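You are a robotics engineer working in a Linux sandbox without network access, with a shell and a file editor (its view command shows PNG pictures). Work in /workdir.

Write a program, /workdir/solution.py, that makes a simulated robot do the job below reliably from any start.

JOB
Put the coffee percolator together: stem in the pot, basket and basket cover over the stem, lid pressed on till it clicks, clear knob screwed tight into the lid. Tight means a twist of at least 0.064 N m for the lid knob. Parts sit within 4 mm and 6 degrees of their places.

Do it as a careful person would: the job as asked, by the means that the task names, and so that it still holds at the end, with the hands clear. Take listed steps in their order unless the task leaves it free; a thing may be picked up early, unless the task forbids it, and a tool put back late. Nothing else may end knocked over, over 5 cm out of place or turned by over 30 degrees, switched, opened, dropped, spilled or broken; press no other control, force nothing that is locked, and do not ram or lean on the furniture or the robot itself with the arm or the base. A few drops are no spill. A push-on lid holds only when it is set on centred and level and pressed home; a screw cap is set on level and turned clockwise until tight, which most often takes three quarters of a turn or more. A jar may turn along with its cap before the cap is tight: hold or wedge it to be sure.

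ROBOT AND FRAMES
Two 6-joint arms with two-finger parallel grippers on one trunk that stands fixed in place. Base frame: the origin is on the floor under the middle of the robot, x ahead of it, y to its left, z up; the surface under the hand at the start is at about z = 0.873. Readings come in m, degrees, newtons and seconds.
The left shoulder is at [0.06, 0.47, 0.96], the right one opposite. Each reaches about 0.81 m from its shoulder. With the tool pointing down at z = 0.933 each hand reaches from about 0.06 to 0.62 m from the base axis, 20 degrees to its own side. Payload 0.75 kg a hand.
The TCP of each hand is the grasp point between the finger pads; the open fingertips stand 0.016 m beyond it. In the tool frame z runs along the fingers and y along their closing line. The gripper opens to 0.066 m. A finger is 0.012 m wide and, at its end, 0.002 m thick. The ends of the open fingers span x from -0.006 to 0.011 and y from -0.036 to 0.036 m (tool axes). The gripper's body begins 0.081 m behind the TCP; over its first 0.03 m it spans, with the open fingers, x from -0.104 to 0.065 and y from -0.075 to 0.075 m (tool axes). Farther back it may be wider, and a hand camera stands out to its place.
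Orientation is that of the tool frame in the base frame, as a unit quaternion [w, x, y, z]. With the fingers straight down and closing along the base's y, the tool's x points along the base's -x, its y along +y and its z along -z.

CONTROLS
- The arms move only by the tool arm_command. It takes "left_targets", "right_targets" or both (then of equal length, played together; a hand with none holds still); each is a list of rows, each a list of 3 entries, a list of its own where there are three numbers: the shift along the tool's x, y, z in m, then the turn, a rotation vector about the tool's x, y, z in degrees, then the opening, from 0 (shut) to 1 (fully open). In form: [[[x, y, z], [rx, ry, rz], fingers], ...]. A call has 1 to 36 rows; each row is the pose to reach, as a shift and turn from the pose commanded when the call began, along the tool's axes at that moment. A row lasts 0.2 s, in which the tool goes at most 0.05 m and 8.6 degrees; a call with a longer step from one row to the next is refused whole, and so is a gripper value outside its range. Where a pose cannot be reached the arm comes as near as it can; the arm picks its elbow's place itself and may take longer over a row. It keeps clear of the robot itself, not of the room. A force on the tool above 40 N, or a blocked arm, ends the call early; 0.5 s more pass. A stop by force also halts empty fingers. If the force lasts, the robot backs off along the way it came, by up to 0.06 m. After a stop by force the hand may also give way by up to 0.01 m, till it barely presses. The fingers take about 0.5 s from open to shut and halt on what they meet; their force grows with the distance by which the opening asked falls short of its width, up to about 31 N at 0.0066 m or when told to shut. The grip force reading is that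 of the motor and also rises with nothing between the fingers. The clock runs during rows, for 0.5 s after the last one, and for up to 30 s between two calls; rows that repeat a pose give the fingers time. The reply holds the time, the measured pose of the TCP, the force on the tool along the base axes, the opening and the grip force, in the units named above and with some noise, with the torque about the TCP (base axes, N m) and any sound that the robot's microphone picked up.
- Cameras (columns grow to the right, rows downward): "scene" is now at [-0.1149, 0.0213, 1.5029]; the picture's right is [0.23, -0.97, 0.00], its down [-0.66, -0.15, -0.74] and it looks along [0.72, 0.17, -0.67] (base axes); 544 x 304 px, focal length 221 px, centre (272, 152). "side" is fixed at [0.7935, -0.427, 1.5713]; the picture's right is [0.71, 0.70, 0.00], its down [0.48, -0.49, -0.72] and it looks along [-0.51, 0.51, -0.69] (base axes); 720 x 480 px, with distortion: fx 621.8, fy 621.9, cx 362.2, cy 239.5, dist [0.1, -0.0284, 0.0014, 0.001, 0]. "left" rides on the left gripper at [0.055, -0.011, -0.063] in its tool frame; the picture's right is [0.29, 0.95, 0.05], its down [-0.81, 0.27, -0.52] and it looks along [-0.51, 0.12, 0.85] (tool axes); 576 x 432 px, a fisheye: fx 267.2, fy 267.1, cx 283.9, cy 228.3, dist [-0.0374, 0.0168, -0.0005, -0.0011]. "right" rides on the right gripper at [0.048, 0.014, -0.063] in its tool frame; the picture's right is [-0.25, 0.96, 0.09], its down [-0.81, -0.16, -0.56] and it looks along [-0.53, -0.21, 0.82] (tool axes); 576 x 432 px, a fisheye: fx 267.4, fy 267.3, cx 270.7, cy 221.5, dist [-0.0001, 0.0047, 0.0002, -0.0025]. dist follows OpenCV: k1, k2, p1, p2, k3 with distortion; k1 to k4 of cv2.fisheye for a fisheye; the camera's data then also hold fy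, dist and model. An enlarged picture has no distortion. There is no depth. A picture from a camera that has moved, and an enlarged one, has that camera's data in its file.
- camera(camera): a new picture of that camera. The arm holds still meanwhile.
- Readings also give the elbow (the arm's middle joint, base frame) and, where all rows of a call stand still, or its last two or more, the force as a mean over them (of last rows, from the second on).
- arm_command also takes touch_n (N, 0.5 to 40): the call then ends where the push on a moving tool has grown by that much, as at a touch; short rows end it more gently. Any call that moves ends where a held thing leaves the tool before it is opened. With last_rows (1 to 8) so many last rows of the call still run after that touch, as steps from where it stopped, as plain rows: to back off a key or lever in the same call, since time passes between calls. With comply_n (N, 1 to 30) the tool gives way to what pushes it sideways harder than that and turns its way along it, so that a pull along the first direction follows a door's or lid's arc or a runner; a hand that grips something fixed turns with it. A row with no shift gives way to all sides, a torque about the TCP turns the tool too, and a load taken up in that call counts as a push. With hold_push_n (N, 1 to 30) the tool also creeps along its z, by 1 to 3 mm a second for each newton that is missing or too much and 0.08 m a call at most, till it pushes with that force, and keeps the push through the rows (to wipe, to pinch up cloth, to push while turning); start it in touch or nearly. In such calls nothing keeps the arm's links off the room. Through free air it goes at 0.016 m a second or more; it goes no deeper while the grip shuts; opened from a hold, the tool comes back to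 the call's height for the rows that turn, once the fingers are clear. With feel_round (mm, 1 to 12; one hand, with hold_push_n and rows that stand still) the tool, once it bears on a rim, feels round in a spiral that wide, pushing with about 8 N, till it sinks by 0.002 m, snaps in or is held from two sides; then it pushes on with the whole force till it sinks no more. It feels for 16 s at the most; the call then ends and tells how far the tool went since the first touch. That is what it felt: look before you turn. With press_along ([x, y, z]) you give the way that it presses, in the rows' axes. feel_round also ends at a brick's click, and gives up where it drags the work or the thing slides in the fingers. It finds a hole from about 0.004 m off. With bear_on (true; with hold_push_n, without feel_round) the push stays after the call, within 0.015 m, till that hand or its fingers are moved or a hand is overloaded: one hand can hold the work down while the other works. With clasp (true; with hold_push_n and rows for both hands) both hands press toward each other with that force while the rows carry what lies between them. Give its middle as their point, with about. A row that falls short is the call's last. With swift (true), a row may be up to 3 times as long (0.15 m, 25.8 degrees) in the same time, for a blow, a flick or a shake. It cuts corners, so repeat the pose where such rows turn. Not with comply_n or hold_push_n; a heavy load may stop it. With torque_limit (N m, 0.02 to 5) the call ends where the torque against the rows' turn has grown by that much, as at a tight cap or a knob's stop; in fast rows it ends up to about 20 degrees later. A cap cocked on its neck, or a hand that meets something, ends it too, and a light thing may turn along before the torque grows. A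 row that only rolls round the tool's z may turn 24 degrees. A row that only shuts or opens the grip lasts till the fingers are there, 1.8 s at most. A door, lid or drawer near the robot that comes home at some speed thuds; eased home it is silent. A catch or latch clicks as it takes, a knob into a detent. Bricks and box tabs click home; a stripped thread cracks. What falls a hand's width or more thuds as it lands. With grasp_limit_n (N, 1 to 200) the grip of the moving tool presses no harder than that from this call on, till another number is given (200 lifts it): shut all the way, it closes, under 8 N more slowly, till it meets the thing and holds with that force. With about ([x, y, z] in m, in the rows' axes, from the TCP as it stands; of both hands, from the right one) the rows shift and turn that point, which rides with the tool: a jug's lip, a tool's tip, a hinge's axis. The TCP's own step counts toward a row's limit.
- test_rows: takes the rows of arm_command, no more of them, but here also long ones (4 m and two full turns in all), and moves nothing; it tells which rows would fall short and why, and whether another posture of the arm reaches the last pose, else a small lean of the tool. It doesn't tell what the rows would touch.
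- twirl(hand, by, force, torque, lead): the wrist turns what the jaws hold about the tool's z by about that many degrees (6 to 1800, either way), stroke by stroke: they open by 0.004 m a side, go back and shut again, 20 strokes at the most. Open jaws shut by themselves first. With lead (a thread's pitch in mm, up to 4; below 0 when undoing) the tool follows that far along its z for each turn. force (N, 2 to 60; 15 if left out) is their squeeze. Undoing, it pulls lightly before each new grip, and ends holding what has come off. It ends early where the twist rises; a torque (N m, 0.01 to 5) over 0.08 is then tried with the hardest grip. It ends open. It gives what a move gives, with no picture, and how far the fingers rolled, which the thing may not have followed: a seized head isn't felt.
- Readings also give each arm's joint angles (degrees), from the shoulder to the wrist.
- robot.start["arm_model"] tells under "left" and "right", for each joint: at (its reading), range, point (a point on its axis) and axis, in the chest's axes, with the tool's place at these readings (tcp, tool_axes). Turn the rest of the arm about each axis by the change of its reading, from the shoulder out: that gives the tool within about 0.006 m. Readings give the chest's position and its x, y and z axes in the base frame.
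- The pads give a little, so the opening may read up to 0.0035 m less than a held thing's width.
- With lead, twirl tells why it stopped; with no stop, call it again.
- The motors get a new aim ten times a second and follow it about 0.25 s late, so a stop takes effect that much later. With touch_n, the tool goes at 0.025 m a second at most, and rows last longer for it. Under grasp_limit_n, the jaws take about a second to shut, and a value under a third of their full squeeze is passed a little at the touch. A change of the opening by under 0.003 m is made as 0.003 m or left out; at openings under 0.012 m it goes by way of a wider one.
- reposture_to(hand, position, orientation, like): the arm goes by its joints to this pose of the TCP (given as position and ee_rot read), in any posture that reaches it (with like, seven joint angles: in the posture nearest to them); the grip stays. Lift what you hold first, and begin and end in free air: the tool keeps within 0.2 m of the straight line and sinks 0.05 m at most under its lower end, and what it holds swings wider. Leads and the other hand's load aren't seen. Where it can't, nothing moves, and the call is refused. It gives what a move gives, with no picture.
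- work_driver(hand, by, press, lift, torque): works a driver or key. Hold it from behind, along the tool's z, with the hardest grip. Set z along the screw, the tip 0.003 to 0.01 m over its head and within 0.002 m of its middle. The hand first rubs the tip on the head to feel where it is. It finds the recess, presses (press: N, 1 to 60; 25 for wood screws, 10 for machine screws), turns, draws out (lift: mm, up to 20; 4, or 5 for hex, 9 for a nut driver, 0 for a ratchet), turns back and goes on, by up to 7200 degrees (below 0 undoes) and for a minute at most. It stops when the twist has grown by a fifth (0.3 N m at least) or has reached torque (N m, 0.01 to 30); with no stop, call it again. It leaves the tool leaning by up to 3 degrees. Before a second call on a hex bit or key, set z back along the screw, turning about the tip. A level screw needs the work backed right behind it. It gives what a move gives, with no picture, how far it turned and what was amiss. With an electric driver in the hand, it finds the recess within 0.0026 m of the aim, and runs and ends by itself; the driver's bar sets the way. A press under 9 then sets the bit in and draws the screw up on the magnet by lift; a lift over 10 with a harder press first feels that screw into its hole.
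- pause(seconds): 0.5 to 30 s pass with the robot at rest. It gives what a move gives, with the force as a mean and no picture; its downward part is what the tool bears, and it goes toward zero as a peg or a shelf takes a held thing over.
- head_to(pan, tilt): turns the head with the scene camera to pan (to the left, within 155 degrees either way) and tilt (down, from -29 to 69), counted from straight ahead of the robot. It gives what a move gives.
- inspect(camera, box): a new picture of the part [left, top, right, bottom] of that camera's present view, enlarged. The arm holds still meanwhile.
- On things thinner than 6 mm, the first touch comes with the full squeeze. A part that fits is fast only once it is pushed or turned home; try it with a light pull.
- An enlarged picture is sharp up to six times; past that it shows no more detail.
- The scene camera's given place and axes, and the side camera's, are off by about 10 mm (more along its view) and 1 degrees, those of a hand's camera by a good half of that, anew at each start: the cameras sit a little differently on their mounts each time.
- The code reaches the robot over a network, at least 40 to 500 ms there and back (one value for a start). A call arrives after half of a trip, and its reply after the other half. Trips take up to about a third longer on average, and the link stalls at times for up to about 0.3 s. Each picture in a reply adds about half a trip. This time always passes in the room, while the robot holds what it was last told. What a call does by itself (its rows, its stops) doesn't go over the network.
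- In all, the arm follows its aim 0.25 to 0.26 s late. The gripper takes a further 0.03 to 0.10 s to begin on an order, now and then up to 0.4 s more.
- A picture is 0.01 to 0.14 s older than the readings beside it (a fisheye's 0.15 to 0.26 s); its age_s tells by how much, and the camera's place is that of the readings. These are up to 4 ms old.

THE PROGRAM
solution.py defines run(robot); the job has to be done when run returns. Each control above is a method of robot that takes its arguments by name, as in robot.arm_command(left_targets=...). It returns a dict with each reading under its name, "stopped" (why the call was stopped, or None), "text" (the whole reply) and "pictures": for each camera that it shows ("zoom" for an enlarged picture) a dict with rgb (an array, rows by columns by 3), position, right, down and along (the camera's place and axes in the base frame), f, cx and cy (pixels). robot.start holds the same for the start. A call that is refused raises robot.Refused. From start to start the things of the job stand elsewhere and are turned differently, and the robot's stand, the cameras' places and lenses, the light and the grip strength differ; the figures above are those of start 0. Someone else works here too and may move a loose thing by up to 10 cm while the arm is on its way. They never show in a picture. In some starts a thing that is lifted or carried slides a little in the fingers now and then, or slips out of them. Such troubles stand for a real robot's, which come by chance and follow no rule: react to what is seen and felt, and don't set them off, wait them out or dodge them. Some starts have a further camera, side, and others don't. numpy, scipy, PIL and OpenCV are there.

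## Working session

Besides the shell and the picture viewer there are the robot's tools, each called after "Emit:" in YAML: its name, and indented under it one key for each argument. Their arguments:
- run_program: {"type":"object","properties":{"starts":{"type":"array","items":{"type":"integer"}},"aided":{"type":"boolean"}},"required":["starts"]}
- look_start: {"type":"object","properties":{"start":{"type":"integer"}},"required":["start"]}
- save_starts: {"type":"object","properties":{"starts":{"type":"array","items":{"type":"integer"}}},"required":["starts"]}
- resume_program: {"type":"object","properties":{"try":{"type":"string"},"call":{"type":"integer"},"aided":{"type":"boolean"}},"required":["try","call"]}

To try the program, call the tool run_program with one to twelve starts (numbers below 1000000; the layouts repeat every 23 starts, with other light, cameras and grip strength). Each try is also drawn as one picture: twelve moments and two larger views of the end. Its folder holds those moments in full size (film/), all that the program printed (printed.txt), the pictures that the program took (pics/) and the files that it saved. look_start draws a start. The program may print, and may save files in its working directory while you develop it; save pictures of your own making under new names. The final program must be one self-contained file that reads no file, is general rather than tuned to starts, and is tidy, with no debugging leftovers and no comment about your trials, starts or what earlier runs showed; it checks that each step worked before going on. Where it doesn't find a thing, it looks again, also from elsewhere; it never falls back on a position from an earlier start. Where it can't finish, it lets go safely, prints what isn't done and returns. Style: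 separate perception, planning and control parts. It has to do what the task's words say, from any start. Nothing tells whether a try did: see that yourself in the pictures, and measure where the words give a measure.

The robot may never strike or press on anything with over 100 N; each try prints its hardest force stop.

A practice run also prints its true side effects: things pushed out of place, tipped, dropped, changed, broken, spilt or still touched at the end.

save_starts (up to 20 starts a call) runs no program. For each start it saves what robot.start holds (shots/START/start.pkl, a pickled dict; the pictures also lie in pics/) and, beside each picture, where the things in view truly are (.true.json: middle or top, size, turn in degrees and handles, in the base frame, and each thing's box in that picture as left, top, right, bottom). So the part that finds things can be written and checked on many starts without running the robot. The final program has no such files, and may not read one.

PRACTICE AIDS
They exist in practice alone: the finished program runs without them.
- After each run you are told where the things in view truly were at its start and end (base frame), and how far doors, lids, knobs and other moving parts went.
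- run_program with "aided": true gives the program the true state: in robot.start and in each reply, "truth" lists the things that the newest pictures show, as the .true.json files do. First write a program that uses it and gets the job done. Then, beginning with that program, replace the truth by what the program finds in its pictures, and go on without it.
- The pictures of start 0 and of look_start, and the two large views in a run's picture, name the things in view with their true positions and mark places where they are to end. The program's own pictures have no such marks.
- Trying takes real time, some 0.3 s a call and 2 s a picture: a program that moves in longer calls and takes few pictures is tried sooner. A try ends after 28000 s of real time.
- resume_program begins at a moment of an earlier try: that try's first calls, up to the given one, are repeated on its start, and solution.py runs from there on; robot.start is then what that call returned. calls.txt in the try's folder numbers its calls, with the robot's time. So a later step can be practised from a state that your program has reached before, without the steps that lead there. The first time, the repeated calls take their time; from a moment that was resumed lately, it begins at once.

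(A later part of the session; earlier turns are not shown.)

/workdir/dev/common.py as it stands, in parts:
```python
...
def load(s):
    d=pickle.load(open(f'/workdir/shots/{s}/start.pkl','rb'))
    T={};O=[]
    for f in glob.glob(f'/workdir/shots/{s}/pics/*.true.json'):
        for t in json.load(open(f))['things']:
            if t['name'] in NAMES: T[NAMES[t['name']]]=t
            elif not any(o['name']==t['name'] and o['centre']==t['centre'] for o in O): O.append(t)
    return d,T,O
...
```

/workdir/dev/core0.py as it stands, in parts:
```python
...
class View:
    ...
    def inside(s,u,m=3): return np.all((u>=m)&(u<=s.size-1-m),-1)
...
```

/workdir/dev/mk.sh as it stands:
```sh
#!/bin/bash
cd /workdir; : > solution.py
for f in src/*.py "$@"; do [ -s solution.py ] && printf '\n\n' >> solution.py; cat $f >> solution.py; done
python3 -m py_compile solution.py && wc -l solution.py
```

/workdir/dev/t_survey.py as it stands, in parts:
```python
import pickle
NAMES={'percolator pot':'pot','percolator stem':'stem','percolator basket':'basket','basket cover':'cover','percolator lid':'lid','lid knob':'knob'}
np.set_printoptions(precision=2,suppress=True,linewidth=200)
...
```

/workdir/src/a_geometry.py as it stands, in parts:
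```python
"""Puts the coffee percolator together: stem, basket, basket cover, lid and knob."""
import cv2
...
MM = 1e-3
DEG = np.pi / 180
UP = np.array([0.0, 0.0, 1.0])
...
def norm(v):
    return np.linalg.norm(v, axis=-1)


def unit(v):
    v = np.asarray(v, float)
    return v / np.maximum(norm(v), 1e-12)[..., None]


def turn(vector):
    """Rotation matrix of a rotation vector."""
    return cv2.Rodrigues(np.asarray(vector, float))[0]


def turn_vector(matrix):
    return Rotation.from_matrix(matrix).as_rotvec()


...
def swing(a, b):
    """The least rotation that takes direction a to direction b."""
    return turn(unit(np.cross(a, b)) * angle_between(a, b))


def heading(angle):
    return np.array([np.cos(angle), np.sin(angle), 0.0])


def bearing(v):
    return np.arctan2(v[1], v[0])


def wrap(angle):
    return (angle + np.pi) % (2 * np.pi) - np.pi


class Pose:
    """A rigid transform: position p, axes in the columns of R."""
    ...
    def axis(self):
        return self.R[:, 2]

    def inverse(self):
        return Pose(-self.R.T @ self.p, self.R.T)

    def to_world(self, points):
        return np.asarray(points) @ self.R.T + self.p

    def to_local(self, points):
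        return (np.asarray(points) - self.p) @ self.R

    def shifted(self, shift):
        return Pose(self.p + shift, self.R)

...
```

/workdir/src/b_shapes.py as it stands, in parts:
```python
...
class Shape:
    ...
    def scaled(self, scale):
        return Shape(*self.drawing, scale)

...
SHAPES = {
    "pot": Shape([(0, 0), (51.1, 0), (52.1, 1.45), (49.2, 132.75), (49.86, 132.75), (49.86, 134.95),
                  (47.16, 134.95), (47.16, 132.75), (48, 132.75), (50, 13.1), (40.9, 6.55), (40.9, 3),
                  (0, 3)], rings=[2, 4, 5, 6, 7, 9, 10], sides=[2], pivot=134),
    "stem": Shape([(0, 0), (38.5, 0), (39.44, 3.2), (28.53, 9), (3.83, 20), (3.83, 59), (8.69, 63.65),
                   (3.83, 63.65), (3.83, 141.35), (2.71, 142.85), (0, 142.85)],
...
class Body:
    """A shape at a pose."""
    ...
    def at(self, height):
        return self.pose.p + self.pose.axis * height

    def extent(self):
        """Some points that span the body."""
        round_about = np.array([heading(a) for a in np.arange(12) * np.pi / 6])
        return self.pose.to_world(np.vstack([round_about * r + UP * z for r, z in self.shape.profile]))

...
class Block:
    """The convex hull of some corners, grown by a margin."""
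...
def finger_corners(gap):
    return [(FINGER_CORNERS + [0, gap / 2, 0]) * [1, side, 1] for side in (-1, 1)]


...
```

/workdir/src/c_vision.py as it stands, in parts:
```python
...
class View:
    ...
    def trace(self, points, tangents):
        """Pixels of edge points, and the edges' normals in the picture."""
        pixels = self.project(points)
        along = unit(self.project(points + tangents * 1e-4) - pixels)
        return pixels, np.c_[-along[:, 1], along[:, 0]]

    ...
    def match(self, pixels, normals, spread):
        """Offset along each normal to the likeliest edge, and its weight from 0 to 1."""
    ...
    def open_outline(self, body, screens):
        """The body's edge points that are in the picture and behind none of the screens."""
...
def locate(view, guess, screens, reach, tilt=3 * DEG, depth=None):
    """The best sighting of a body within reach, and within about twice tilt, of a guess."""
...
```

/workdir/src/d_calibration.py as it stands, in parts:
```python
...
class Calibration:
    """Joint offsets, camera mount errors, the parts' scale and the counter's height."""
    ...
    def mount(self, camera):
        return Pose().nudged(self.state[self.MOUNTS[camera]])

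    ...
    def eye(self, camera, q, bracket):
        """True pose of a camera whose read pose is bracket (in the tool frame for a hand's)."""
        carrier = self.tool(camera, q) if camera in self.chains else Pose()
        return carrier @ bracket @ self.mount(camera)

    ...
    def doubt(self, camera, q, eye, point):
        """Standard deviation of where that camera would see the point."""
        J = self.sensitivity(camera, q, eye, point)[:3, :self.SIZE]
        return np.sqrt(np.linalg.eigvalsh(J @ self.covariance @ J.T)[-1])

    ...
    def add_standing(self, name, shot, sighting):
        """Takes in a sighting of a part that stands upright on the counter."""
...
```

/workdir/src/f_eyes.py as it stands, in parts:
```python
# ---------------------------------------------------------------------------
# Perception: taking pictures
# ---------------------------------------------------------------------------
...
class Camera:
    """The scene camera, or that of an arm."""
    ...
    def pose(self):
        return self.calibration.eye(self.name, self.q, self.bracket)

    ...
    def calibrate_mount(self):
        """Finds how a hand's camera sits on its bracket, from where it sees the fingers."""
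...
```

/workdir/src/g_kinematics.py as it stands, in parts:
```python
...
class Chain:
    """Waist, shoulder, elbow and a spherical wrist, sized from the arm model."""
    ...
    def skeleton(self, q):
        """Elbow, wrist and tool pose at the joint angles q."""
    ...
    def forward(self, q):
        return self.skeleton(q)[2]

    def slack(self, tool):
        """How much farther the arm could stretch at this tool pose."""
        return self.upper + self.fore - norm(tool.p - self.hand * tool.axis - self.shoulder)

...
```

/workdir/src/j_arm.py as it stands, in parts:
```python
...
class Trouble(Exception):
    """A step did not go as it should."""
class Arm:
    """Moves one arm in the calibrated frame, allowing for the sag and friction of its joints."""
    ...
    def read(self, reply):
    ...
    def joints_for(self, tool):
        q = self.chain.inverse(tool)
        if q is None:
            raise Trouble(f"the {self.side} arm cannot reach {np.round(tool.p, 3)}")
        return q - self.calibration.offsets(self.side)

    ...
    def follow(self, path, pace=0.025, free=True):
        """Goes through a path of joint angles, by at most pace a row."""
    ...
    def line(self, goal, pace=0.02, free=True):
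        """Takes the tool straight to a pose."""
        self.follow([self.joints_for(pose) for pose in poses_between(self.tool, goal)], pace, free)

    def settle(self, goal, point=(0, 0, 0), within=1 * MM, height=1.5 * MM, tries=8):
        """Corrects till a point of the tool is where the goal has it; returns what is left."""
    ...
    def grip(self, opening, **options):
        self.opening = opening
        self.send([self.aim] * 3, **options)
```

View /workdir/view/m.png

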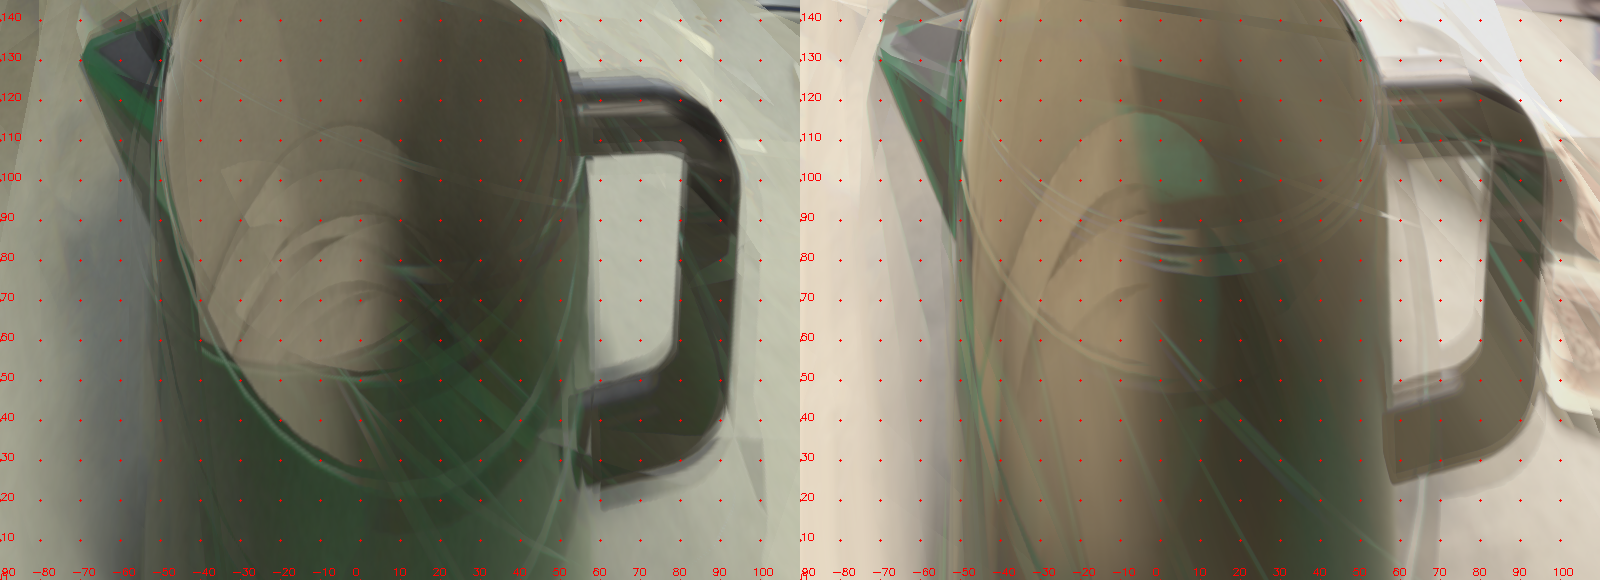

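```bash
cd /workdir && cat > src/h_paths.py <<'E'
# ---------------------------------------------------------------------------
# Planning: clearance and paths
# ---------------------------------------------------------------------------

PAD_MIDDLE, FINGERTIP = 2.4 * MM, 17.5 * MM
DOWNWARD = np.diag([-1.0, 1.0, -1.0])


def attitude(yaw, pitch):
    """Tool axes with level jaws; the fingers lean toward yaw by pitch, the camera behind them."""
    return turn([0, 0, yaw]) @ turn([0, -pitch, 0]) @ DOWNWARD


def yaw_of(tool):
    return bearing(tool.R[:, 1]) - np.pi / 2


def hand_balls(gap):
    """Balls (x, y, z, radius) that stand for the gripper, in the tool frame."""
    levels = [(17.5, -3, 7.5, 2), (8, -6, 9.5, 6), (0, -9, 11, 10), (-9, -12, 13, 14),
              (-18, -16, 15, 18), (-27, -19, 17, 22), (-36, -22, 18, 25), (-53, -28, 20, 30),
              (-70, -28, 22, 36)]
    fingers = [(x, side * (y + gap / 2 / MM), z, 1) for z, back, front, thick in levels
               for x in (back, front) for y in (0, thick) for side in (-1, 1)]
    rail = [(x, y, -100, 22) for x in (-15, 15) for y in (-57, -30, 0, 30, 57)]
    housing = [(x, 0, z, 31) for x in (-50, -80) for z in (-108, -130)]
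    camera = [(55, y, -76, 20) for y in (-15, 15)]
    wrist = [(0, 0, z, 45) for z in (-135, -170, -200)]
    return np.array(fingers + rail + housing + camera + wrist) * MM


def body_balls(body):
    return np.c_[body.extent(), np.full(len(body.extent()), 1 * MM)]


class Room:
    """What a hand must keep off: the counter, upright cylinders (x, y, radius, top), and balls."""

    def __init__(self, counter, cylinders, balls=()):
        self.counter = counter
        self.cylinders = np.reshape(cylinders, (-1, 4))
        self.balls = np.reshape(balls, (-1, 4))

    def clearance(self, balls):
        points, radii = balls[:, None, :3], balls[:, 3:]
        beside = norm(points[..., :2] - self.cylinders[:, :2]) - self.cylinders[:, 2]
        above = points[..., 2] - self.cylinders[:, 3]
        to_cylinders = np.hypot(beside.clip(0), above.clip(0)) + np.maximum(beside, above).clip(None, 0)
        to_balls = norm(points - self.balls[:, :3]) - self.balls[:, 3]
        to_counter = np.where(radii > 5 * MM, points[..., 2] - self.counter, 1.0)
        return (np.hstack([to_cylinders, to_balls, to_counter]) - radii).min()


def arm_balls(chain, q, hand):
    """Balls of a whole arm in the base frame, given those of its hand."""
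    elbow, wrist, tool = chain.skeleton(q)
    forearm = np.c_[np.linspace(wrist, elbow, 6)[1:], np.full(5, 0.04)]
    return np.vstack([np.c_[tool.to_world(hand[:, :3]), hand[:, 3]], forearm])


def sweep(start, goal, long_way):
    """Poses from start to goal that turn about the vertical, so that a held part stays upright."""
    swivel = wrap(yaw_of(goal) - yaw_of(start))
    swivel -= long_way * 2 * np.pi * (1 if swivel > 0 else -1)
    lean = turn_vector(turn(-UP * swivel) @ goal.R @ start.R.T)
    shift = goal.p - start.p
    count = int(max(norm(shift) / 0.018, np.hypot(swivel, norm(lean)) / (6 * DEG))) + 1
    return [Pose(start.p + shift * f, turn(UP * swivel * f) @ turn(lean * f) @ start.R)
            for f in np.arange(1, count + 1) / count]


class Pilot:
    """Finds clear ways for one arm with a given hand and load."""

    def __init__(self, chain, room, hand):
        self.chain, self.room, self.hand = chain, room, hand

    def clearance(self, tool):
        q = self.chain.inverse(tool)
        return -1.0 if q is None else self.room.clearance(arm_balls(self.chain, q, self.hand))

    def passable(self, start, poses, margin):
        last = self.chain.inverse(start)
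        for tool in poses:
            q = self.chain.inverse(tool)
            if q is None or (last is not None and abs(q - last).max() > 35 * DEG):
                return False
            if self.room.clearance(arm_balls(self.chain, q, self.hand)) < margin(tool):
                return False
            last = q
        return True

    def raised(self, tool, height):
        """The pose lifted toward that height, as far as the arm reaches."""
        while tool.p[2] < height - 0.005 and self.chain.inverse(tool.shifted(UP * 0.015)) is not None:
            tool = tool.shifted(UP * 0.01)
        return tool

    def drawn_in(self, tool, height):
        """The pose at that height, nearer to the shoulder by as much as lets the hand turn there."""
        out = (tool.p - self.chain.shoulder) * [1, 1, 0]
        rise = height - self.chain.hand * tool.axis[2] - self.chain.shoulder[2]
        stretch = np.sqrt(max((self.chain.upper + self.chain.fore - 0.03) ** 2 - rise ** 2, 0))
        reach = max(stretch - self.chain.hand * norm(tool.axis[:2]), 0.3)
        return Pose(np.r_[(self.chain.shoulder + unit(out) * min(norm(out), reach))[:2], height], tool.R)

    def detours(self, start, goal):
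        yield []
        level = max(start.p[2], goal.p[2])
        for height in level + np.array([0, 0.03, 0.06, 0.1, 0.14, 0.18, 0.22]):
            ends = self.raised(start, height), self.raised(goal, height)
            near = [self.drawn_in(end, height) for end in ends]
            for middle in ([], near[:1], near[1:], near):
                yield [ends[0], *middle, ends[1]]

    def route(self, start, goal):
        """Tool poses from start to goal, or None. Only near its ends may the way be narrow."""
        ends = [(end, self.clearance(end) - 2 * MM) for end in (start, goal)]
        for wanted in (0.025, 0.012):
            def margin(tool):
                return min([wanted] + [max(room, -0.02) + 0.3 * norm((tool.p - end.p)[:2])
                                       for end, room in ends])

            for stops in self.detours(start, goal):
                poses = []
                for a, b in zip([start] + stops, stops + [goal]):
                    ways = (sweep(a, b, long_way) for long_way in (False, True))
                    leg = next((way for way in ways if self.passable(a, way, margin)), None)
                    if leg is None:
                        break
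                    poses += leg
                else:
                    return poses
        return None
E
cat > dev/t_phys.py <<'E'
import pickle,os,time
NAMES={'percolator pot':'pot','percolator stem':'stem','percolator basket':'basket','basket cover':'cover','percolator lid':'lid','lid knob':'knob'}
np.set_printoptions(precision=2,suppress=True,linewidth=200)
NP=[0]
def snap(v,bodies,screens,tag):
    k=1.5; im=cv2.resize(np.ascontiguousarray(v.rgb[...,::-1]),None,fx=k,fy=k,interpolation=cv2.INTER_CUBIC)
    for b in bodies:
        P,T,_=v.open_outline(b,screens)
        if len(P)==0: continue
        u,n=v.trace(P,T); w=v.match(u,n,1.2)[1]; u=(u+.5)*k-.5
        for i,x in enumerate(u): cv2.circle(im,tuple(np.rint(x*16).astype(int)),12,(0,0,255) if w[i]<0.4 else (0,255,255),-1,cv2.LINE_AA,4)
    NP[0]+=1; cv2.imwrite(f'v{NP[0]:03d}_{tag}.jpg',im)
GRIP={'stem':(124,3.83),'basket':(31,6.75),'cover':(11,7.71),'lid':(23.5,18.14),'knob':(9.5,15.07)}
SEAT={'stem':3,'basket':66.6,'cover':106,'lid':127.4,'knob':153.9}
class X:
    def __init__(s,robot,saved=None):
        s.robot=robot; st=robot.start
        if saved: robot.start={**saved['start'],**{k:v for k,v in st.items() if k!='pictures'},'pictures':{}}
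        s.start0={k:v for k,v in robot.start.items() if k!='pictures'}
        chains={h:Chain(robot.start,h) for h in('left','right')}; s.cal=cal=Calibration(chains,0.872); s.arms={h:Arm(robot,h,cal) for h in chains}; s.cams={h:Camera(robot,h,cal,s.arms[h]) for h in chains}; s.scene=Camera(robot,'scene',cal)
        s.arm,s.cam=s.arms['left'],s.cams['left']; s.held=None; s.inside=[]
        if saved:
            cal.state,cal.covariance,s.P,s.inside,s.handle=[saved[k] for k in('state','cov','P','inside','handle')]; s.frozen=True
            if saved['held']: s.held=Body(s.shape(saved['held'][0]),Pose(*saved['held'][1:])); s.name=saved['held'][0]; s.arm.opening=0
            s.arm.aim=saved['aim']; s.arm.unsure*=0
        else:
            T={NAMES[t['name']]:t for t in robot.start['truth'] if t['name'] in NAMES}; s.P={k:np.array(t['centre'][:2]) for k,t in T.items()}; s.handle=T['pot']['yaw']*DEG; s.P['pot']-=0.0125*heading(s.handle)[:2]; s.frozen=False
    def save(s,tag):
        pickle.dump(dict(start=s.start0,state=s.cal.state,cov=s.cal.covariance,P=s.P,inside=s.inside,handle=s.handle,aim=s.arm.aim,held=s.held and (s.name,s.held.pose.p,s.held.pose.R)),open(f'state_{tag}.pkl','wb')); print('SAVED',tag,'time',s.arm.reply['time'])
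    def shape(s,k): return SHAPES[k].scaled(s.cal.scale)
    def body(s,k): return Body(s.shape(k),Pose([*s.P['pot'],s.cal.counter+SEAT[k]*MM*s.cal.scale] if k in s.inside else [*s.P[k],s.cal.counter]))
    def fingers(s): return [Block(s.arm.tool.to_world(x),0.0015) for x in finger_corners(s.arm.gap)]
    def look(s,k,reach=None,tag=''):
        b=s.body(k); reach=reach or np.clip(3*s.cam.doubt(b.pose.p),0.012,0.035); sh=s.cam.look(b.extent(),reach*0.7)
        scr=s.fingers()+[s.body(o) for o in list(s.P)+s.inside if o!=k]+([Body(s.held.shape,s.arm.tool@s.held.pose)] if s.held else [])
        g=locate(sh,b,scr,reach); ok=g.score>0.5 and g.shown>0.25; snap(sh,[g],scr,k+tag)
        print(f'  v{NP[0]} look',k,round(g.score,2),round(g.shown,2),'d',(g.pose.p-b.pose.p)/MM,'top',(g.at(b.shape.height)-b.at(b.shape.height))/MM,g.pose.axis[:2]/DEG)
        if ok and k in s.P:
            if not s.frozen and k!='knob' and g.shown>0.6: s.cal.add_standing(k,sh,g); g.pose=s.cal.eye(sh.camera,sh.q,sh.bracket)@Pose(sh.pose.to_local(g.pose.p)*s.cal.scale/g.shape.scale,sh.pose.R.T@g.pose.R)
            s.P[k]=g.at(g.shape.pivot)[:2]
        return g
    def inhand(s,tag=''):
        b=Body(s.held.shape,s.arm.tool@s.held.pose); sh=s.cam.look(b.extent(),0.006); scr=s.fingers()+[s.body('pot')]; g=locate(sh,b,scr,0.008,5*DEG); snap(sh,[g],scr,'held'+tag)
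        new=s.arm.tool.inverse()@g.pose; print(f'  v{NP[0]} held',round(g.score,2),round(g.shown,2),'d',(new.p-s.held.pose.p)/MM,(new.axis-s.held.pose.axis)/DEG,'tilt',g.pose.axis[:2]/DEG,'foot',(g.pose.p-s.body('pot').pose.p)/MM,'gap',s.arm.gap)
        if g.score>0.4: s.held.pose=new
    def room(s,skip=()):
        c=[[*s.P[k],s.shape(k).radius,s.cal.counter+s.shape(k).height] for k in s.P if k not in skip and k!='stem']
        if 'stem' in s.P and 'stem' not in skip: c+=[[*s.P['stem'],0.04,s.cal.counter+0.015],[*s.P['stem'],0.008,s.cal.counter+0.145]]
        if 'pot' not in skip: c+=[[*(s.P['pot']+r*heading(s.handle)[:2]),0.012,s.cal.counter+0.128] for r in(-0.058,0.065,0.085)]+[[*s.P['pot'],0.018 if k!='stem' else 0.004,s.body(k).at(s.shape(k).height)[2]] for k in s.inside]
        return Room(s.cal.counter,c)
    def pilot(s,skip=(),gap=None): return Pilot(s.arm.chain,s.room(skip),np.vstack([hand_balls(gap or s.arm.gap)]+([body_balls(s.held)] if s.held else [])))
    def travel(s,goal,pace=0.03):
        t=time.time(); r=s.pilot().route(s.arm.tool,goal)
        if r is None: raise Trouble('no route')
        s.arm.follow([s.arm.joints_for(p) for p in r],pace); print('  travel',len(r),'miss',(goal.p-s.arm.tool.p)/MM)
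    def grasp(s,k,foot,yaw,pitch):
        R=attitude(yaw,pitch); back=4*MM if k in('cover','lid') else 7*MM
        return Pose(foot+UP*(GRIP[k][0]*MM*s.cal.scale+back*np.cos(pitch)+4*MM*abs(np.sin(pitch)))-R@[PAD_MIDDLE,0,FINGERTIP-back],R)
    def bestyaw(s,fn,lifts,pl):
        def sc(y):
            c=min(pl.clearance(fn(y).shifted(UP*l)) for l in lifts)
            return -9 if c<0 else min(c,0.03)+min(s.arm.chain.slack(fn(y).shifted(UP*max(lifts))),0.04)-abs(s.arm.chain.inverse(fn(y))[5]-s.arm.q[5])*0.001-(abs(s.arm.chain.inverse(fn(y))[5])>165*DEG)
        y=max(np.arange(-180,180,7.5)*DEG,key=sc); print('  yaw',y/DEG,sc(y),s.arm.chain.inverse(fn(y))/DEG); return y
    def calibrate(s):
        for g in(0.03,0.066): s.arm.grip(g); s.cam.calibrate_mount()
        for ks,yaw,pitch in ((('cover','lid'),-40,0),(('basket','cover'),30,10),(('pot','cover'),-130,-25),(('pot','lid'),110,-40),(('basket','stem'),60,-10),(('pot','basket'),-30,20)):
            c=np.mean([s.body(k).at(0.03) for k in ks],0); R=attitude(yaw*DEG,pitch*DEG); tool=Pose(c-R@s.cam.mount.to_world(unit([0,-.4,1])*0.28),R)
            if s.pilot().clearance(tool)<0.02: print('skip',ks); continue
            s.travel(tool)
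            for k in ks: s.look(k)
        print('cal',s.cal.scale,s.cal.counter,s.cal.state[:6]/DEG)
    def pick(s,k,pitch):
        print('PICK',k); gap=min(2*GRIP[k][1]*MM+0.018,0.066); s.arm.opening=gap
        y=s.bestyaw(lambda y:s.grasp(k,s.body(k).pose.p,y,pitch),(0,0.05),s.pilot((k,),gap)); G=lambda:s.grasp(k,s.body(k).pose.p,y,pitch); tip=(0,0,FINGERTIP)
        s.travel(G().shifted(UP*0.04)); s.look(k); s.arm.line(G().shifted(UP*0.022)); print('  settle',s.arm.settle(G().shifted(UP*0.022),tip,1.5*MM,4*MM)/MM)
        s.arm.line(G(),0.008); print('  down',(G().p-s.arm.tool.p)/MM,s.arm.settle(G(),tip,1*MM,1*MM)/MM); t0=s.arm.tool
        s.arm.grip(0); s.arm.grip(0); print('  gap',s.arm.gap,2*GRIP[k][1],s.arm.reply['left_gripper_force'],(s.arm.tool.p-t0.p)/MM)
        s.held=Body(s.shape(k),s.arm.tool.inverse()@s.body(k).pose); s.name=k; del s.P[k]; s.inhand('shut'); s.arm.line(s.arm.tool.shifted(UP*0.03),0.01); s.inhand('up')
    def over(s,foot,yaw):
        R=swing(attitude(0,0)@s.held.pose.axis,UP)@attitude(0,0); R=turn([0,0,yaw])@R; return Pose(foot-R@s.held.pose.p,R)
    def side(s,tag):
        c=s.body('pot').at(0.14); snap(s.scene.look([c],0.08),[],[],'scene'+tag)
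    def put(s,k):
        print('PUT',k); base=lambda:s.body('pot').pose.p; entry=(146 if k in('basket','cover') else 135 if k!='knob' else 160.5)*MM*s.cal.scale; seat=SEAT[k]*MM*s.cal.scale; hov=max(entry,0.146)+0.012
        y=s.bestyaw(lambda y:s.over(base()+UP*hov,y),(0,0.005),s.pilot()); s.travel(s.over(base()+UP*hov,y),0.02); s.inhand('over'); keep=s.P['pot'].copy(); s.look('pot'); s.P['pot']=keep
        xy=s.tip if k in('basket','cover') else s.P['pot']; G=lambda z:s.over(np.r_[xy,s.cal.counter+z],y); pt=s.held.pose.p
        miss=lambda z:(G(z).to_world(pt)-s.arm.tool.to_world(pt))/MM
        s.arm.line(G(entry+4*MM),0.004); t=s.arm.reply['time']; print('  pre',miss(entry+4*MM),s.arm.settle(G(entry+3*MM),pt,0.5*MM,1.5*MM)/MM,s.arm.reply['time']-t); s.side('pre'); s.save(k+'_pre')
        for z in [z for z in (entry-3*MM,entry-12*MM) if z>seat+3*MM]+[seat+2*MM,seat-2*MM]:
            s.arm.line(G(z),0.006); print('  at',round(z/MM),miss(z),s.arm.reply['left_contact_force']); keep=s.held.pose; s.inhand('low'); s.held.pose=keep
        s.save(k+'_seat')
    def release(s,k):
        s.arm.grip(s.arm.gap+0.012); s.held=None; s.inside.append(k); s.arm.line(s.pilot().raised(s.arm.tool,s.cal.counter+0.2),0.01); s.look('pot'); g=s.look(k); s.side('done')
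        if k=='stem': s.tip=g.at(g.shape.height)[:2]
        if k=='basket': s.tip=g.at(0.079)[:2]
        s.save(k+'_done')
E
cat > dev/t_p1.py <<'E'
def run(robot):
    x=X(robot); r=x.arms['right']; r.follow([r.joints_for(Pose([0.28,-0.45,1.15],attitude(0,0)))])
    x.calibrate(); x.save('cal')
    for k,p in (('stem',-42),('basket',-30),('cover',-25)):
        x.pick(k,p*DEG); x.put(k); x.release(k)
E
dev/mk.sh dev/t_phys.py dev/t_p1.py
```

```text
1063 solution.py
```

Emit:
run_program:
  starts: [4]
  aided: true

```text
start 4: the program crashed; ended at 25 s after 15 calls; force stops 0; side effects: none; picture: runs/011_start4/film.png
truly, at the start (base frame, m): percolator pot middle [0.513, 0.063, 0.941], turned -94.0 degrees; percolator stem middle [0.324, 0.269, 0.945], turned 164.0 degrees; percolator basket middle [0.456, 0.29, 0.896], turned -93.0 degrees; basket cover middle [0.37, 0.173, 0.884], turned -68.0 degrees; percolator lid middle [0.382, -0.037, 0.89], turned 97.0 degrees; lid knob middle [0.307, 0.115, 0.888], turned -174.0 degrees; dial middle [0.609, 0.268, 0.922], turned to 0.0 degrees (shut 0.0, open 355.0); tea bag middle [0.582, -0.113, 0.877]; kitchen timer middle [0.609, 0.268, 0.891], turned -82.0 degrees; tea bag middle [0.582, -0.178, 0.877]; utensil drawer middle [0.434, 0.053, 0.744], slid to 0.0 (shut 0.0, open 0.36); enamel mug middle [0.571, -0.268, 0.912], turned 158.0 degrees
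truly, at the end (base frame, m): percolator pot middle [0.513, 0.063, 0.941], turned -94.0 degrees; percolator stem middle [0.324, 0.269, 0.945], turned 164.0 degrees; percolator basket middle [0.456, 0.29, 0.896], turned -93.0 degrees; basket cover middle [0.37, 0.173, 0.884], turned -68.0 degrees; percolator lid middle [0.382, -0.037, 0.89], turned 97.0 degrees; lid knob middle [0.307, 0.115, 0.888], turned -174.0 degrees; dial middle [0.609, 0.268, 0.922], turned to 0.0 degrees (shut 0.0, open 355.0); kitchen timer middle [0.609, 0.268, 0.891], turned -82.0 degrees; utensil drawer middle [0.434, 0.053, 0.744], slid to 0.0 (shut 0.0, open 0.36); tea bag middle [0.582, -0.113, 0.877]; salt shaker middle [0.694, 0.234, 0.915], turned -35.0 degrees; tea bag middle [0.582, -0.178, 0.877]; cereal bowl middle [0.743, 0.123, 0.91], turned -119.0 degrees; pepper shaker middle [0.684, 0.318, 0.915], turned -87.0 degrees; enamel mug middle [0.571, -0.268, 0.912], turned 158.0 degrees; enamel mug middle [0.638, -0.42, 0.912], turned -127.0 degrees
truly, parts that move: dial turns from 0 (shut) to 355 (open) degrees: 0 at the start, 0 to 0 on the way, 0 at the end; utensil drawer slides from 0 (shut) to 360 (open) mm: 0 at the start, 0 to 0 on the way, 0 at the end
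  travel 8 miss [-1.59 -0.45  1.58]
  v1 look cover 0.72 1.0 d [  0.58 -12.88  -2.79] top [  0.62 -12.18  -2.8 ] [0.14 2.05]
  v2 look lid 0.81 0.92 d [0.08 0.68 0.79] top [0.11 0.83 0.79] [0.05 0.25]
  travel 12 miss [2.69 1.16 0.1 ]
  v3 look basket 0.84 1.0 d [-0.59  6.04  0.96] top [-0.64  5.82  0.96] [-0.08 -0.29]
  v4 look cover 0.87 0.8 d [-2.88  3.08 -0.18] top [-2.79  3.03 -0.18] [ 0.25 -0.14]
  travel 35 miss [ 1.87  1.36 -0.27]
  v5 look pot 0.86 0.99 d [ 2.25  5.12 -0.  ] top [ 1.71  5.64 -0.  ] [-0.23  0.21]
  v6 look cover 0.76 1.0 d [-1.23 -0.83 -0.15] top [-1.22 -0.73 -0.16] [0.04 0.28]
Traceback (most recent call last):
  File "solution.py", line 1061, in run
    x.calibrate(); x.save('cal')
    ~~~~~~~~~~~^^
  File "solution.py", line 1029, in calibrate
    s.travel(tool)
    ~~~~~~~~^^^^^^
  File "solution.py", line 1014, in travel
    if r is None: raise Trouble('no route')
                  ^^^^^^^^^^^^^^^^^^^^^^^^^
<run_path>.Trouble: no route
```

```bash
cd /workdir; head -c 6500 runs/011_start4/printed.txt
```

```text
  travel 8 miss [-1.59 -0.45  1.58]
  v1 look cover 0.72 1.0 d [  0.58 -12.88  -2.79] top [  0.62 -12.18  -2.8 ] [0.14 2.05]
  v2 look lid 0.81 0.92 d [0.08 0.68 0.79] top [0.11 0.83 0.79] [0.05 0.25]
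  travel 12 miss [2.69 1.16 0.1 ]
  v3 look basket 0.84 1.0 d [-0.59  6.04  0.96] top [-0.64  5.82  0.96] [-0.08 -0.29]
  v4 look cover 0.87 0.8 d [-2.88  3.08 -0.18] top [-2.79  3.03 -0.18] [ 0.25 -0.14]
  travel 35 miss [ 1.87  1.36 -0.27]
  v5 look pot 0.86 0.99 d [ 2.25  5.12 -0.  ] top [ 1.71  5.64 -0.  ] [-0.23  0.21]
  v6 look cover 0.76 1.0 d [-1.23 -0.83 -0.15] top [-1.22 -0.73 -0.16] [0.04 0.28]
Traceback (most recent call last):
  File "solution.py", line 1061, in run
    x.calibrate(); x.save('cal')
    ~~~~~~~~~~~^^
  File "solution.py", line 1029, in calibrate
    s.travel(tool)
    ~~~~~~~~^^^^^^
  File "solution.py", line 1014, in travel
    if r is None: raise Trouble('no route')
                  ^^^^^^^^^^^^^^^^^^^^^^^^^
<run_path>.Trouble: no route
```

```bash
cd /workdir && python3 - <<'E'
s=open('src/h_paths.py').read()
s=s.replace('''    def __init__(self, chain, room, hand):
        self.chain, self.room, self.hand = chain, room, hand
''','''    def __init__(self, chain, room, gap, load=None):
        self.chain, self.room, self.load = chain, room, load
        self.hand = np.vstack([hand_balls(gap)] + ([body_balls(load)] if load else []))
''')
s=s.replace('''                    ways = (sweep(a, b, long_way) for long_way in (False, True))
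                    leg = next((way for way in ways if self.passable(a, way, margin)), None)
''','''                    leg = next((way for way in self.legs(a, b) if self.passable(a, way, margin)), None)
''')
s=s.replace('''    def detours(self''','''    def legs(self, start, goal):
        yield sweep(start, goal, long_way=False)
        a, b = self.chain.inverse(start), self.chain.inverse(goal)
        if a is None or b is None:
            return
        if abs(b - a)[5] > 120 * DEG:
            yield sweep(start, goal, long_way=True)
        if not self.load:
            count = int((abs(b - a) * [3, 3, 2, 1, 1, 1]).max() / (6 * DEG)) + 2
            yield [self.chain.forward(q) for q in np.linspace(a, b, count)[1:]]

    def detours(self''')
open('src/h_paths.py','w').write(s)
s=open('dev/t_phys.py').read()
s=s.replace("np.vstack([hand_balls(gap or s.arm.gap)]+([body_balls(s.held)] if s.held else [])))","gap or s.arm.gap,s.held)")
open('dev/t_phys.py','w').write(s)
E
dev/mk.sh dev/t_phys.py dev/t_p1.py
```

```text
1074 solution.py
```

Emit:
run_program:
  starts: [4]
  aided: true

```text
start 4: the program ran to its end; ended at 223 s after 136 calls; force stops 0; side effects: none; picture: runs/012_start4/film.png
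truly, at the start (base frame, m): percolator pot middle [0.513, 0.063, 0.941], turned -94.0 degrees; percolator stem middle [0.324, 0.269, 0.945], turned 164.0 degrees; percolator basket middle [0.456, 0.29, 0.896], turned -93.0 degrees; basket cover middle [0.37, 0.173, 0.884], turned -68.0 degrees; percolator lid middle [0.382, -0.037, 0.89], turned 97.0 degrees; lid knob middle [0.307, 0.115, 0.888], turned -174.0 degrees; dial middle [0.609, 0.268, 0.922], turned to 0.0 degrees (shut 0.0, open 355.0); tea bag middle [0.582, -0.113, 0.877]; kitchen timer middle [0.609, 0.268, 0.891], turned -82.0 degrees; tea bag middle [0.582, -0.178, 0.877]; utensil drawer middle [0.434, 0.053, 0.744], slid to 0.0 (shut 0.0, open 0.36); enamel mug middle [0.571, -0.268, 0.912], turned 158.0 degrees
truly, at the end (base frame, m): percolator pot middle [0.512, 0.064, 0.941], turned -95.0 degrees; percolator stem middle [0.513, 0.077, 0.949], turned -82.0 degrees; percolator basket middle [0.513, 0.077, 0.963], turned -118.0 degrees; basket cover middle [0.513, 0.077, 0.991], turned -81.0 degrees; percolator lid middle [0.382, -0.037, 0.89], turned 97.0 degrees; lid knob middle [0.307, 0.115, 0.888], turned -174.0 degrees; dial middle [0.609, 0.268, 0.922], turned to 0.0 degrees (shut 0.0, open 355.0); kitchen timer middle [0.609, 0.268, 0.891], turned -82.0 degrees; tea bag middle [0.582, -0.113, 0.877]; salt shaker middle [0.694, 0.234, 0.915], turned -35.0 degrees; cereal bowl middle [0.743, 0.123, 0.91], turned -119.0 degrees; tea bag middle [0.582, -0.178, 0.877]; pepper shaker middle [0.684, 0.318, 0.915], turned -87.0 degrees; utensil drawer middle [0.434, 0.053, 0.744], slid to 0.0 (shut 0.0, open 0.36); side plate middle [0.765, -0.102, 0.884], turned -140.0 degrees; dish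 brush middle [0.641, 0.373, 0.893], turned 3.0 degrees
truly, parts that move: dial turns from 0 (shut) to 355 (open) degrees: 0 at the start, 0 to 0 on the way, 0 at the end; utensil drawer slides from 0 (shut) to 360 (open) mm: 0 at the start, 0 to 0 on the way, 0 at the end
 d [-0.05 -0.35  0.03] [-0.02  0.23 -0.01] tilt [-0.08 -0.25] foot [ -0.04  -0.85 128.7 ] gap 0.0121
  at 68 [-0.03  0.82 -3.83] [-4.8, 4.6, 3.9]
  v34 held 0.85 0.58 d [ 0.09 -0.47  0.02] [-0.05  0.15 -0.03] tilt [-0.44  0.46] foot [ 0.83 -1.96 72.15] gap 0.0121
  at 64 [-1.97  1.48 -7.34] [1.3, 0.3, 7.7]
  v35 held 0.85 0.58 d [-0.09 -0.45 -0.03] [0.23 0.29 0.13] tilt [-0.8   0.27] foot [ 2.67 -2.47 71.61] gap 0.0121
SAVED basket_seat time 160.9
  v36 look pot 0.86 0.37 d [-1.02  3.3  -0.21] top [-1.32  0.68 -0.23] [-0.13 -1.12]
  v37 look basket 0.91 0.62 d [0.06 0.66 0.98] top [0.07 0.71 0.98] [0.02 0.07]
SAVED basket_done time 166.9
PICK cover
  yaw 127.5 0.06989254828598233 [ 41.12   5.33 119.12   9.23  31.31 161.76]
  travel 19 miss [ 1.66  0.23 -0.04]
  v39 look cover 0.95 0.83 d [ 0.68 -0.47 -0.59] top [ 0.69 -0.42 -0.59] [0.01 0.15]
  settle [ 0.93 -0.21  0.73]
  down [1.11 0.59 0.96] [ 0.48 -0.37  0.3 ]
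  gap 0.0135 15.42 29.0 [ 0.27 -0.53  0.11]
  v40 held 0.87 0.67 d [0.21 0.23 0.22] [-0.11 -0.19 -0.05] tilt [0.08 0.21] foot [-142.81   94.52   -0.11] gap 0.0135
  v41 held 0.84 0.68 d [-0.48 -0.12 -0.08] [0.08 0.01 0.04] tilt [-0.05  0.21] foot [-142.49   94.47   30.32] gap 0.0135
PUT cover
  yaw 119.99999999999999 0.037215188404587825 [ 37.27  33.87  43.63   9.65  79.28 157.42]
  travel 21 miss [ 0.38 -0.46  0.3 ]
  v42 held 0.88 0.67 d [ 0.47  0.17 -0.49] [-0.08  0.17 -0.04] tilt [ 0.12 -0.08] foot [ -0.56   0.22 158.31] gap 0.0135
  v43 look pot 0.0 0.0 d [0. 0. 0.] top [0. 0. 0.] [0. 0.]
  pre [-0.72 -0.44 -0.2 ] [-0.68  1.62 -6.06] 18.600000000000023
SAVED cover_pre time 209.8
  at 142 [ 0.65 -0.27  1.54] [10.4, -7.0, 3.1]
  v45 held 0.9 0.68 d [-0.23 -0.2   0.54] [0.04 0.02 0.02] tilt [ 0.09 -0.12] foot [ -0.39   1.11 140.33] gap 0.0135
  at 133 [ 0.17 -0.45 -0.6 ] [8.6, -7.4, 2.7]
  v46 held 0.93 0.67 d [-0.12  0.04  0.53] [0.01 0.12 0.  ] tilt [-0.19 -0.1 ] foot [ -0.06   1.09 133.53] gap 0.0135
  at 108 [ 0.6  -0.3  -0.21] [9.4, -7.0, 2.7]
  v47 held 0.85 0.67 d [-0.2  -0.4   0.63] [0.07 0.01 0.03] tilt [-0.2  -0.05] foot [ -0.13   1.17 107.16] gap 0.0135
  at 104 [-0.41  1.02 -3.7 ] [-6.1, 5.9, 5.3]
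  v48 held 0.86 0.67 d [-0.4  -0.24  0.25] [1.11 0.22 0.53] tilt [ 0.24 -0.69] foot [  0.58   0.07 106.91] gap 0.0133
SAVED cover_seat time 217.3
  v49 look pot 0.9 0.4 d [-0.9   0.63  0.29] top [ 0.53 -0.31  0.28] [ 0.61 -0.4 ]
  v50 look cover 0.96 0.7 d [-0.49  0.37  1.62] top [-0.44  0.39  1.62] [0.13 0.05]
SAVED cover_done time 222.3
```

```bash
cd /workdir; tail -n +10 runs/012_start4/printed.txt | head -c -1900
```

```text
  travel 37 miss [2.55 1.48 0.57]
  v7 look pot 0.86 0.86 d [-2.89 -0.42 -0.77] top [-2.08 -0.21 -0.77] [0.34 0.09]
  v8 look lid 0.88 1.0 d [-0.29  1.87  0.42] top [-0.16  1.97  0.42] [0.22 0.18]
  travel 10 miss [ 2.36 -1.16 -1.02]
  v9 look basket 0.86 1.0 d [ 0.95 -0.41 -0.42] top [ 1.04 -0.36 -0.42] [0.12 0.06]
  v10 look stem 0.78 1.0 d [-2.46  2.95 -0.04] top [-2.34  3.32 -0.04] [0.05 0.15]
  travel 16 miss [-1.93 -0.52 -0.07]
  v11 look pot 0.87 0.83 d [ 0.47 -0.97 -0.02] top [ 0.54 -0.7  -0.02] [0.03 0.11]
  v12 look basket 0.85 1.0 d [-0.25 -0.9  -0.15] top [-0.23 -0.87 -0.15] [0.04 0.03]
cal 0.9925526601332174 0.8767263235284749 [-0.    0.08 -0.39 -1.39  1.81  0.55]
SAVED cal time 44.7
PICK stem
  yaw 7.499999999999999 0.06960858554943157 [ 24.01  17.73  84.86  22.38 113.25  33.73]
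  travel 13 miss [-1.34  0.66  1.04]
  v13 look stem 0.8 0.85 d [-0.57 -0.8  -0.13] top [-0.23 -0.2  -0.13] [0.14 0.24]
  settle [ 0.06 -0.78 -0.89]
  down [-0.07 -0.89  1.54] [ 0.29  0.86 -0.48]
  gap 0.0059 7.66 28.8 [-0.04 -0.03 -0.35]
  v14 held 0.78 0.34 d [ 0.35 -0.88 -0.48] [-0.21 -0.04 -0.19] tilt [0.29 0.  ] foot [-191.7   189.87    0.59] gap 0.0059
  v15 held 0.77 0.34 d [-0.13 -0.36 -0.06] [0.05 0.16 0.05] tilt [0.   0.07] foot [-191.28  189.89   30.26] gap 0.0059
PUT stem
  yaw 119.99999999999999 0.03451024602149761 [ 34.93  27.8   38.16  17.09  75.6  156.46]
  travel 39 miss [0.34 1.33 0.15]
  v16 held 0.86 0.34 d [ 0.06  0.12 -0.31] [-0.08 -0.05 -0.07] tilt [0.05 0.28] foot [ -0.71  -1.64 158.14] gap 0.0059
  v17 look pot 0.87 0.06 d [-1.82  1.99  0.4 ] top [0.28 0.18 0.37] [ 0.9  -0.77]
  pre [-0.73 -1.1  -0.43] [-1.75  0.56 -4.07] 17.799999999999997
SAVED stem_pre time 91.6
  at 131 [-0.04  0.24 -1.77] [6.1, -4.6, 2.4]
  v19 held 0.84 0.36 d [ 0.06 -0.03  0.15] [0.01 0.04 0.01] tilt [-0.22  0.24] foot [  0.14  -0.35 132.71] gap 0.0063
  at 122 [ 0.41 -0.4  -0.99] [9.2, -6.4, 4.0]
  v20 held 0.84 0.36 d [-0.   -0.13  0.37] [ 0.03 -0.    0.03] tilt [0.02 0.05] foot [ -0.17   0.25 122.72] gap 0.0063
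  at 5 [0.13 0.27 0.49] [1.3, -0.3, 3.7]
  v21 held 0.79 0.36 d [-0.03 -0.02  0.31] [ 0.   -0.02  0.  ] tilt [ 0.16 -0.04] foot [-0.03 -0.42  4.23] gap 0.0063
  at 1 [-1.1   1.8  -3.28] [2.8, -0.3, 7.2]
  v22 held 0.81 0.35 d [-0.64  0.56  0.11] [ 0.25 -0.17  0.22] tilt [0.11 0.15] foot [ 0.41 -1.73  3.75] gap 0.0063
SAVED stem_seat time 102.8
  v23 look pot 0.88 0.5 d [0.54 0.05 0.25] top [0.17 0.13 0.25] [-0.16  0.04]
  v24 look stem 0.78 0.8 d [ 0.19 -1.56  0.93] top [ 0.36 -1.29  0.93] [0.07 0.11]
SAVED stem_done time 107.7
PICK basket
  yaw 142.5 0.06999156627999487 [ 19.75   2.62 119.81  17.77  29.97 148.98]
  travel 21 miss [0.46 0.23 2.19]
  v26 look basket 0.92 0.71 d [ 0.83  0.16 -0.56] top [ 0.92  0.34 -0.56] [0.12 0.23]
  settle [-0.82  0.98 -0.03]
  down [1.96 0.57 0.53] [ 0.73 -0.34  0.7 ]
  gap 0.0121 13.5 29.3 [0.6  0.08 0.77]
  v27 held 0.91 0.57 d [ 0.13 -0.39  0.1 ] [0.   0.19 0.  ] tilt [-0.11 -0.15] foot [-59.46 214.38  -0.02] gap 0.0121
  v28 held 0.89 0.58 d [ 0.1   0.05 -0.19] [-0.07  0.08 -0.04] tilt [-0.07 -0.32] foot [-59.46 216.3   30.41] gap 0.0121
PUT basket
  yaw 119.99999999999999 0.03789037762752069 [ 36.65  30.74  46.64  11.6   75.08 156.41]
  travel 24 miss [ 0.13 -1.22 -0.08]
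  v29 held 0.91 0.58 d [-0.16  0.13  0.16] [0.09 0.02 0.05] tilt [ 0.12 -0.22] foot [ -0.37   1.3  157.84] gap 0.0121
  v30 look pot 0.0 0.0 d [0. 0. 0.] top [0. 0. 0.] [0. 0.]
  pre [-1.48 -1.16 -0.75] [-3.03  1.04 -6.9 ] 18.0
SAVED basket_pre time 151.6
  at 142 [1.32 0.15 0.96] [8.6, -5.5, 2.3]
  v32 held 0.88 0.59 d [ 0.18 -0.13 -0.04] [-0.02  0.24 -0.01] tilt [-0.05  0.1 ] foot [ -0.78  -1.5  141.48] gap 0.0121
  at 133 [ 0.68 -0.24  4.56] [9.3, -7.6, 2.9]
  v33 held 0.88 0.58 d [-0.05 -0.35  0.03] [-0.02  0.23 -0.01] tilt [-0.08 -0.25] foot [ -0.04  -0.85 128.7 ] gap 0.0121
  at 68 [-0.03  0.82 -3.83] [-4.8, 4.6, 3.9]
  v34 held 0.85 0.58 d [ 0.09 -0.47  0.02] [-0.05  0.15 -0.03] tilt [-0.44  0.46] foot [ 0.83 -1.96 72.15] gap 0.0121
  at 64 [-1.97  1.48 -7.34] [1.3, 0.3, 7.7]
  v35 held 0.85 0.58 d [-0.09 -0.45 -0.03] [0.23 0.29 0.13] tilt [-0.8   0.27] foot [ 2.67 -2.47 71.61] gap 0.0121
SAVED basket_seat time 160.9
  v36 look pot 0.86 0.37 d [-1.02  3.3  -0.21] top [-1.32  0.68 -0.23] [-0.13 -1.12]
  v37 look basket 0.91 0.62 d [0.06 0.66 0.98] top [0.07 0.71 0
```

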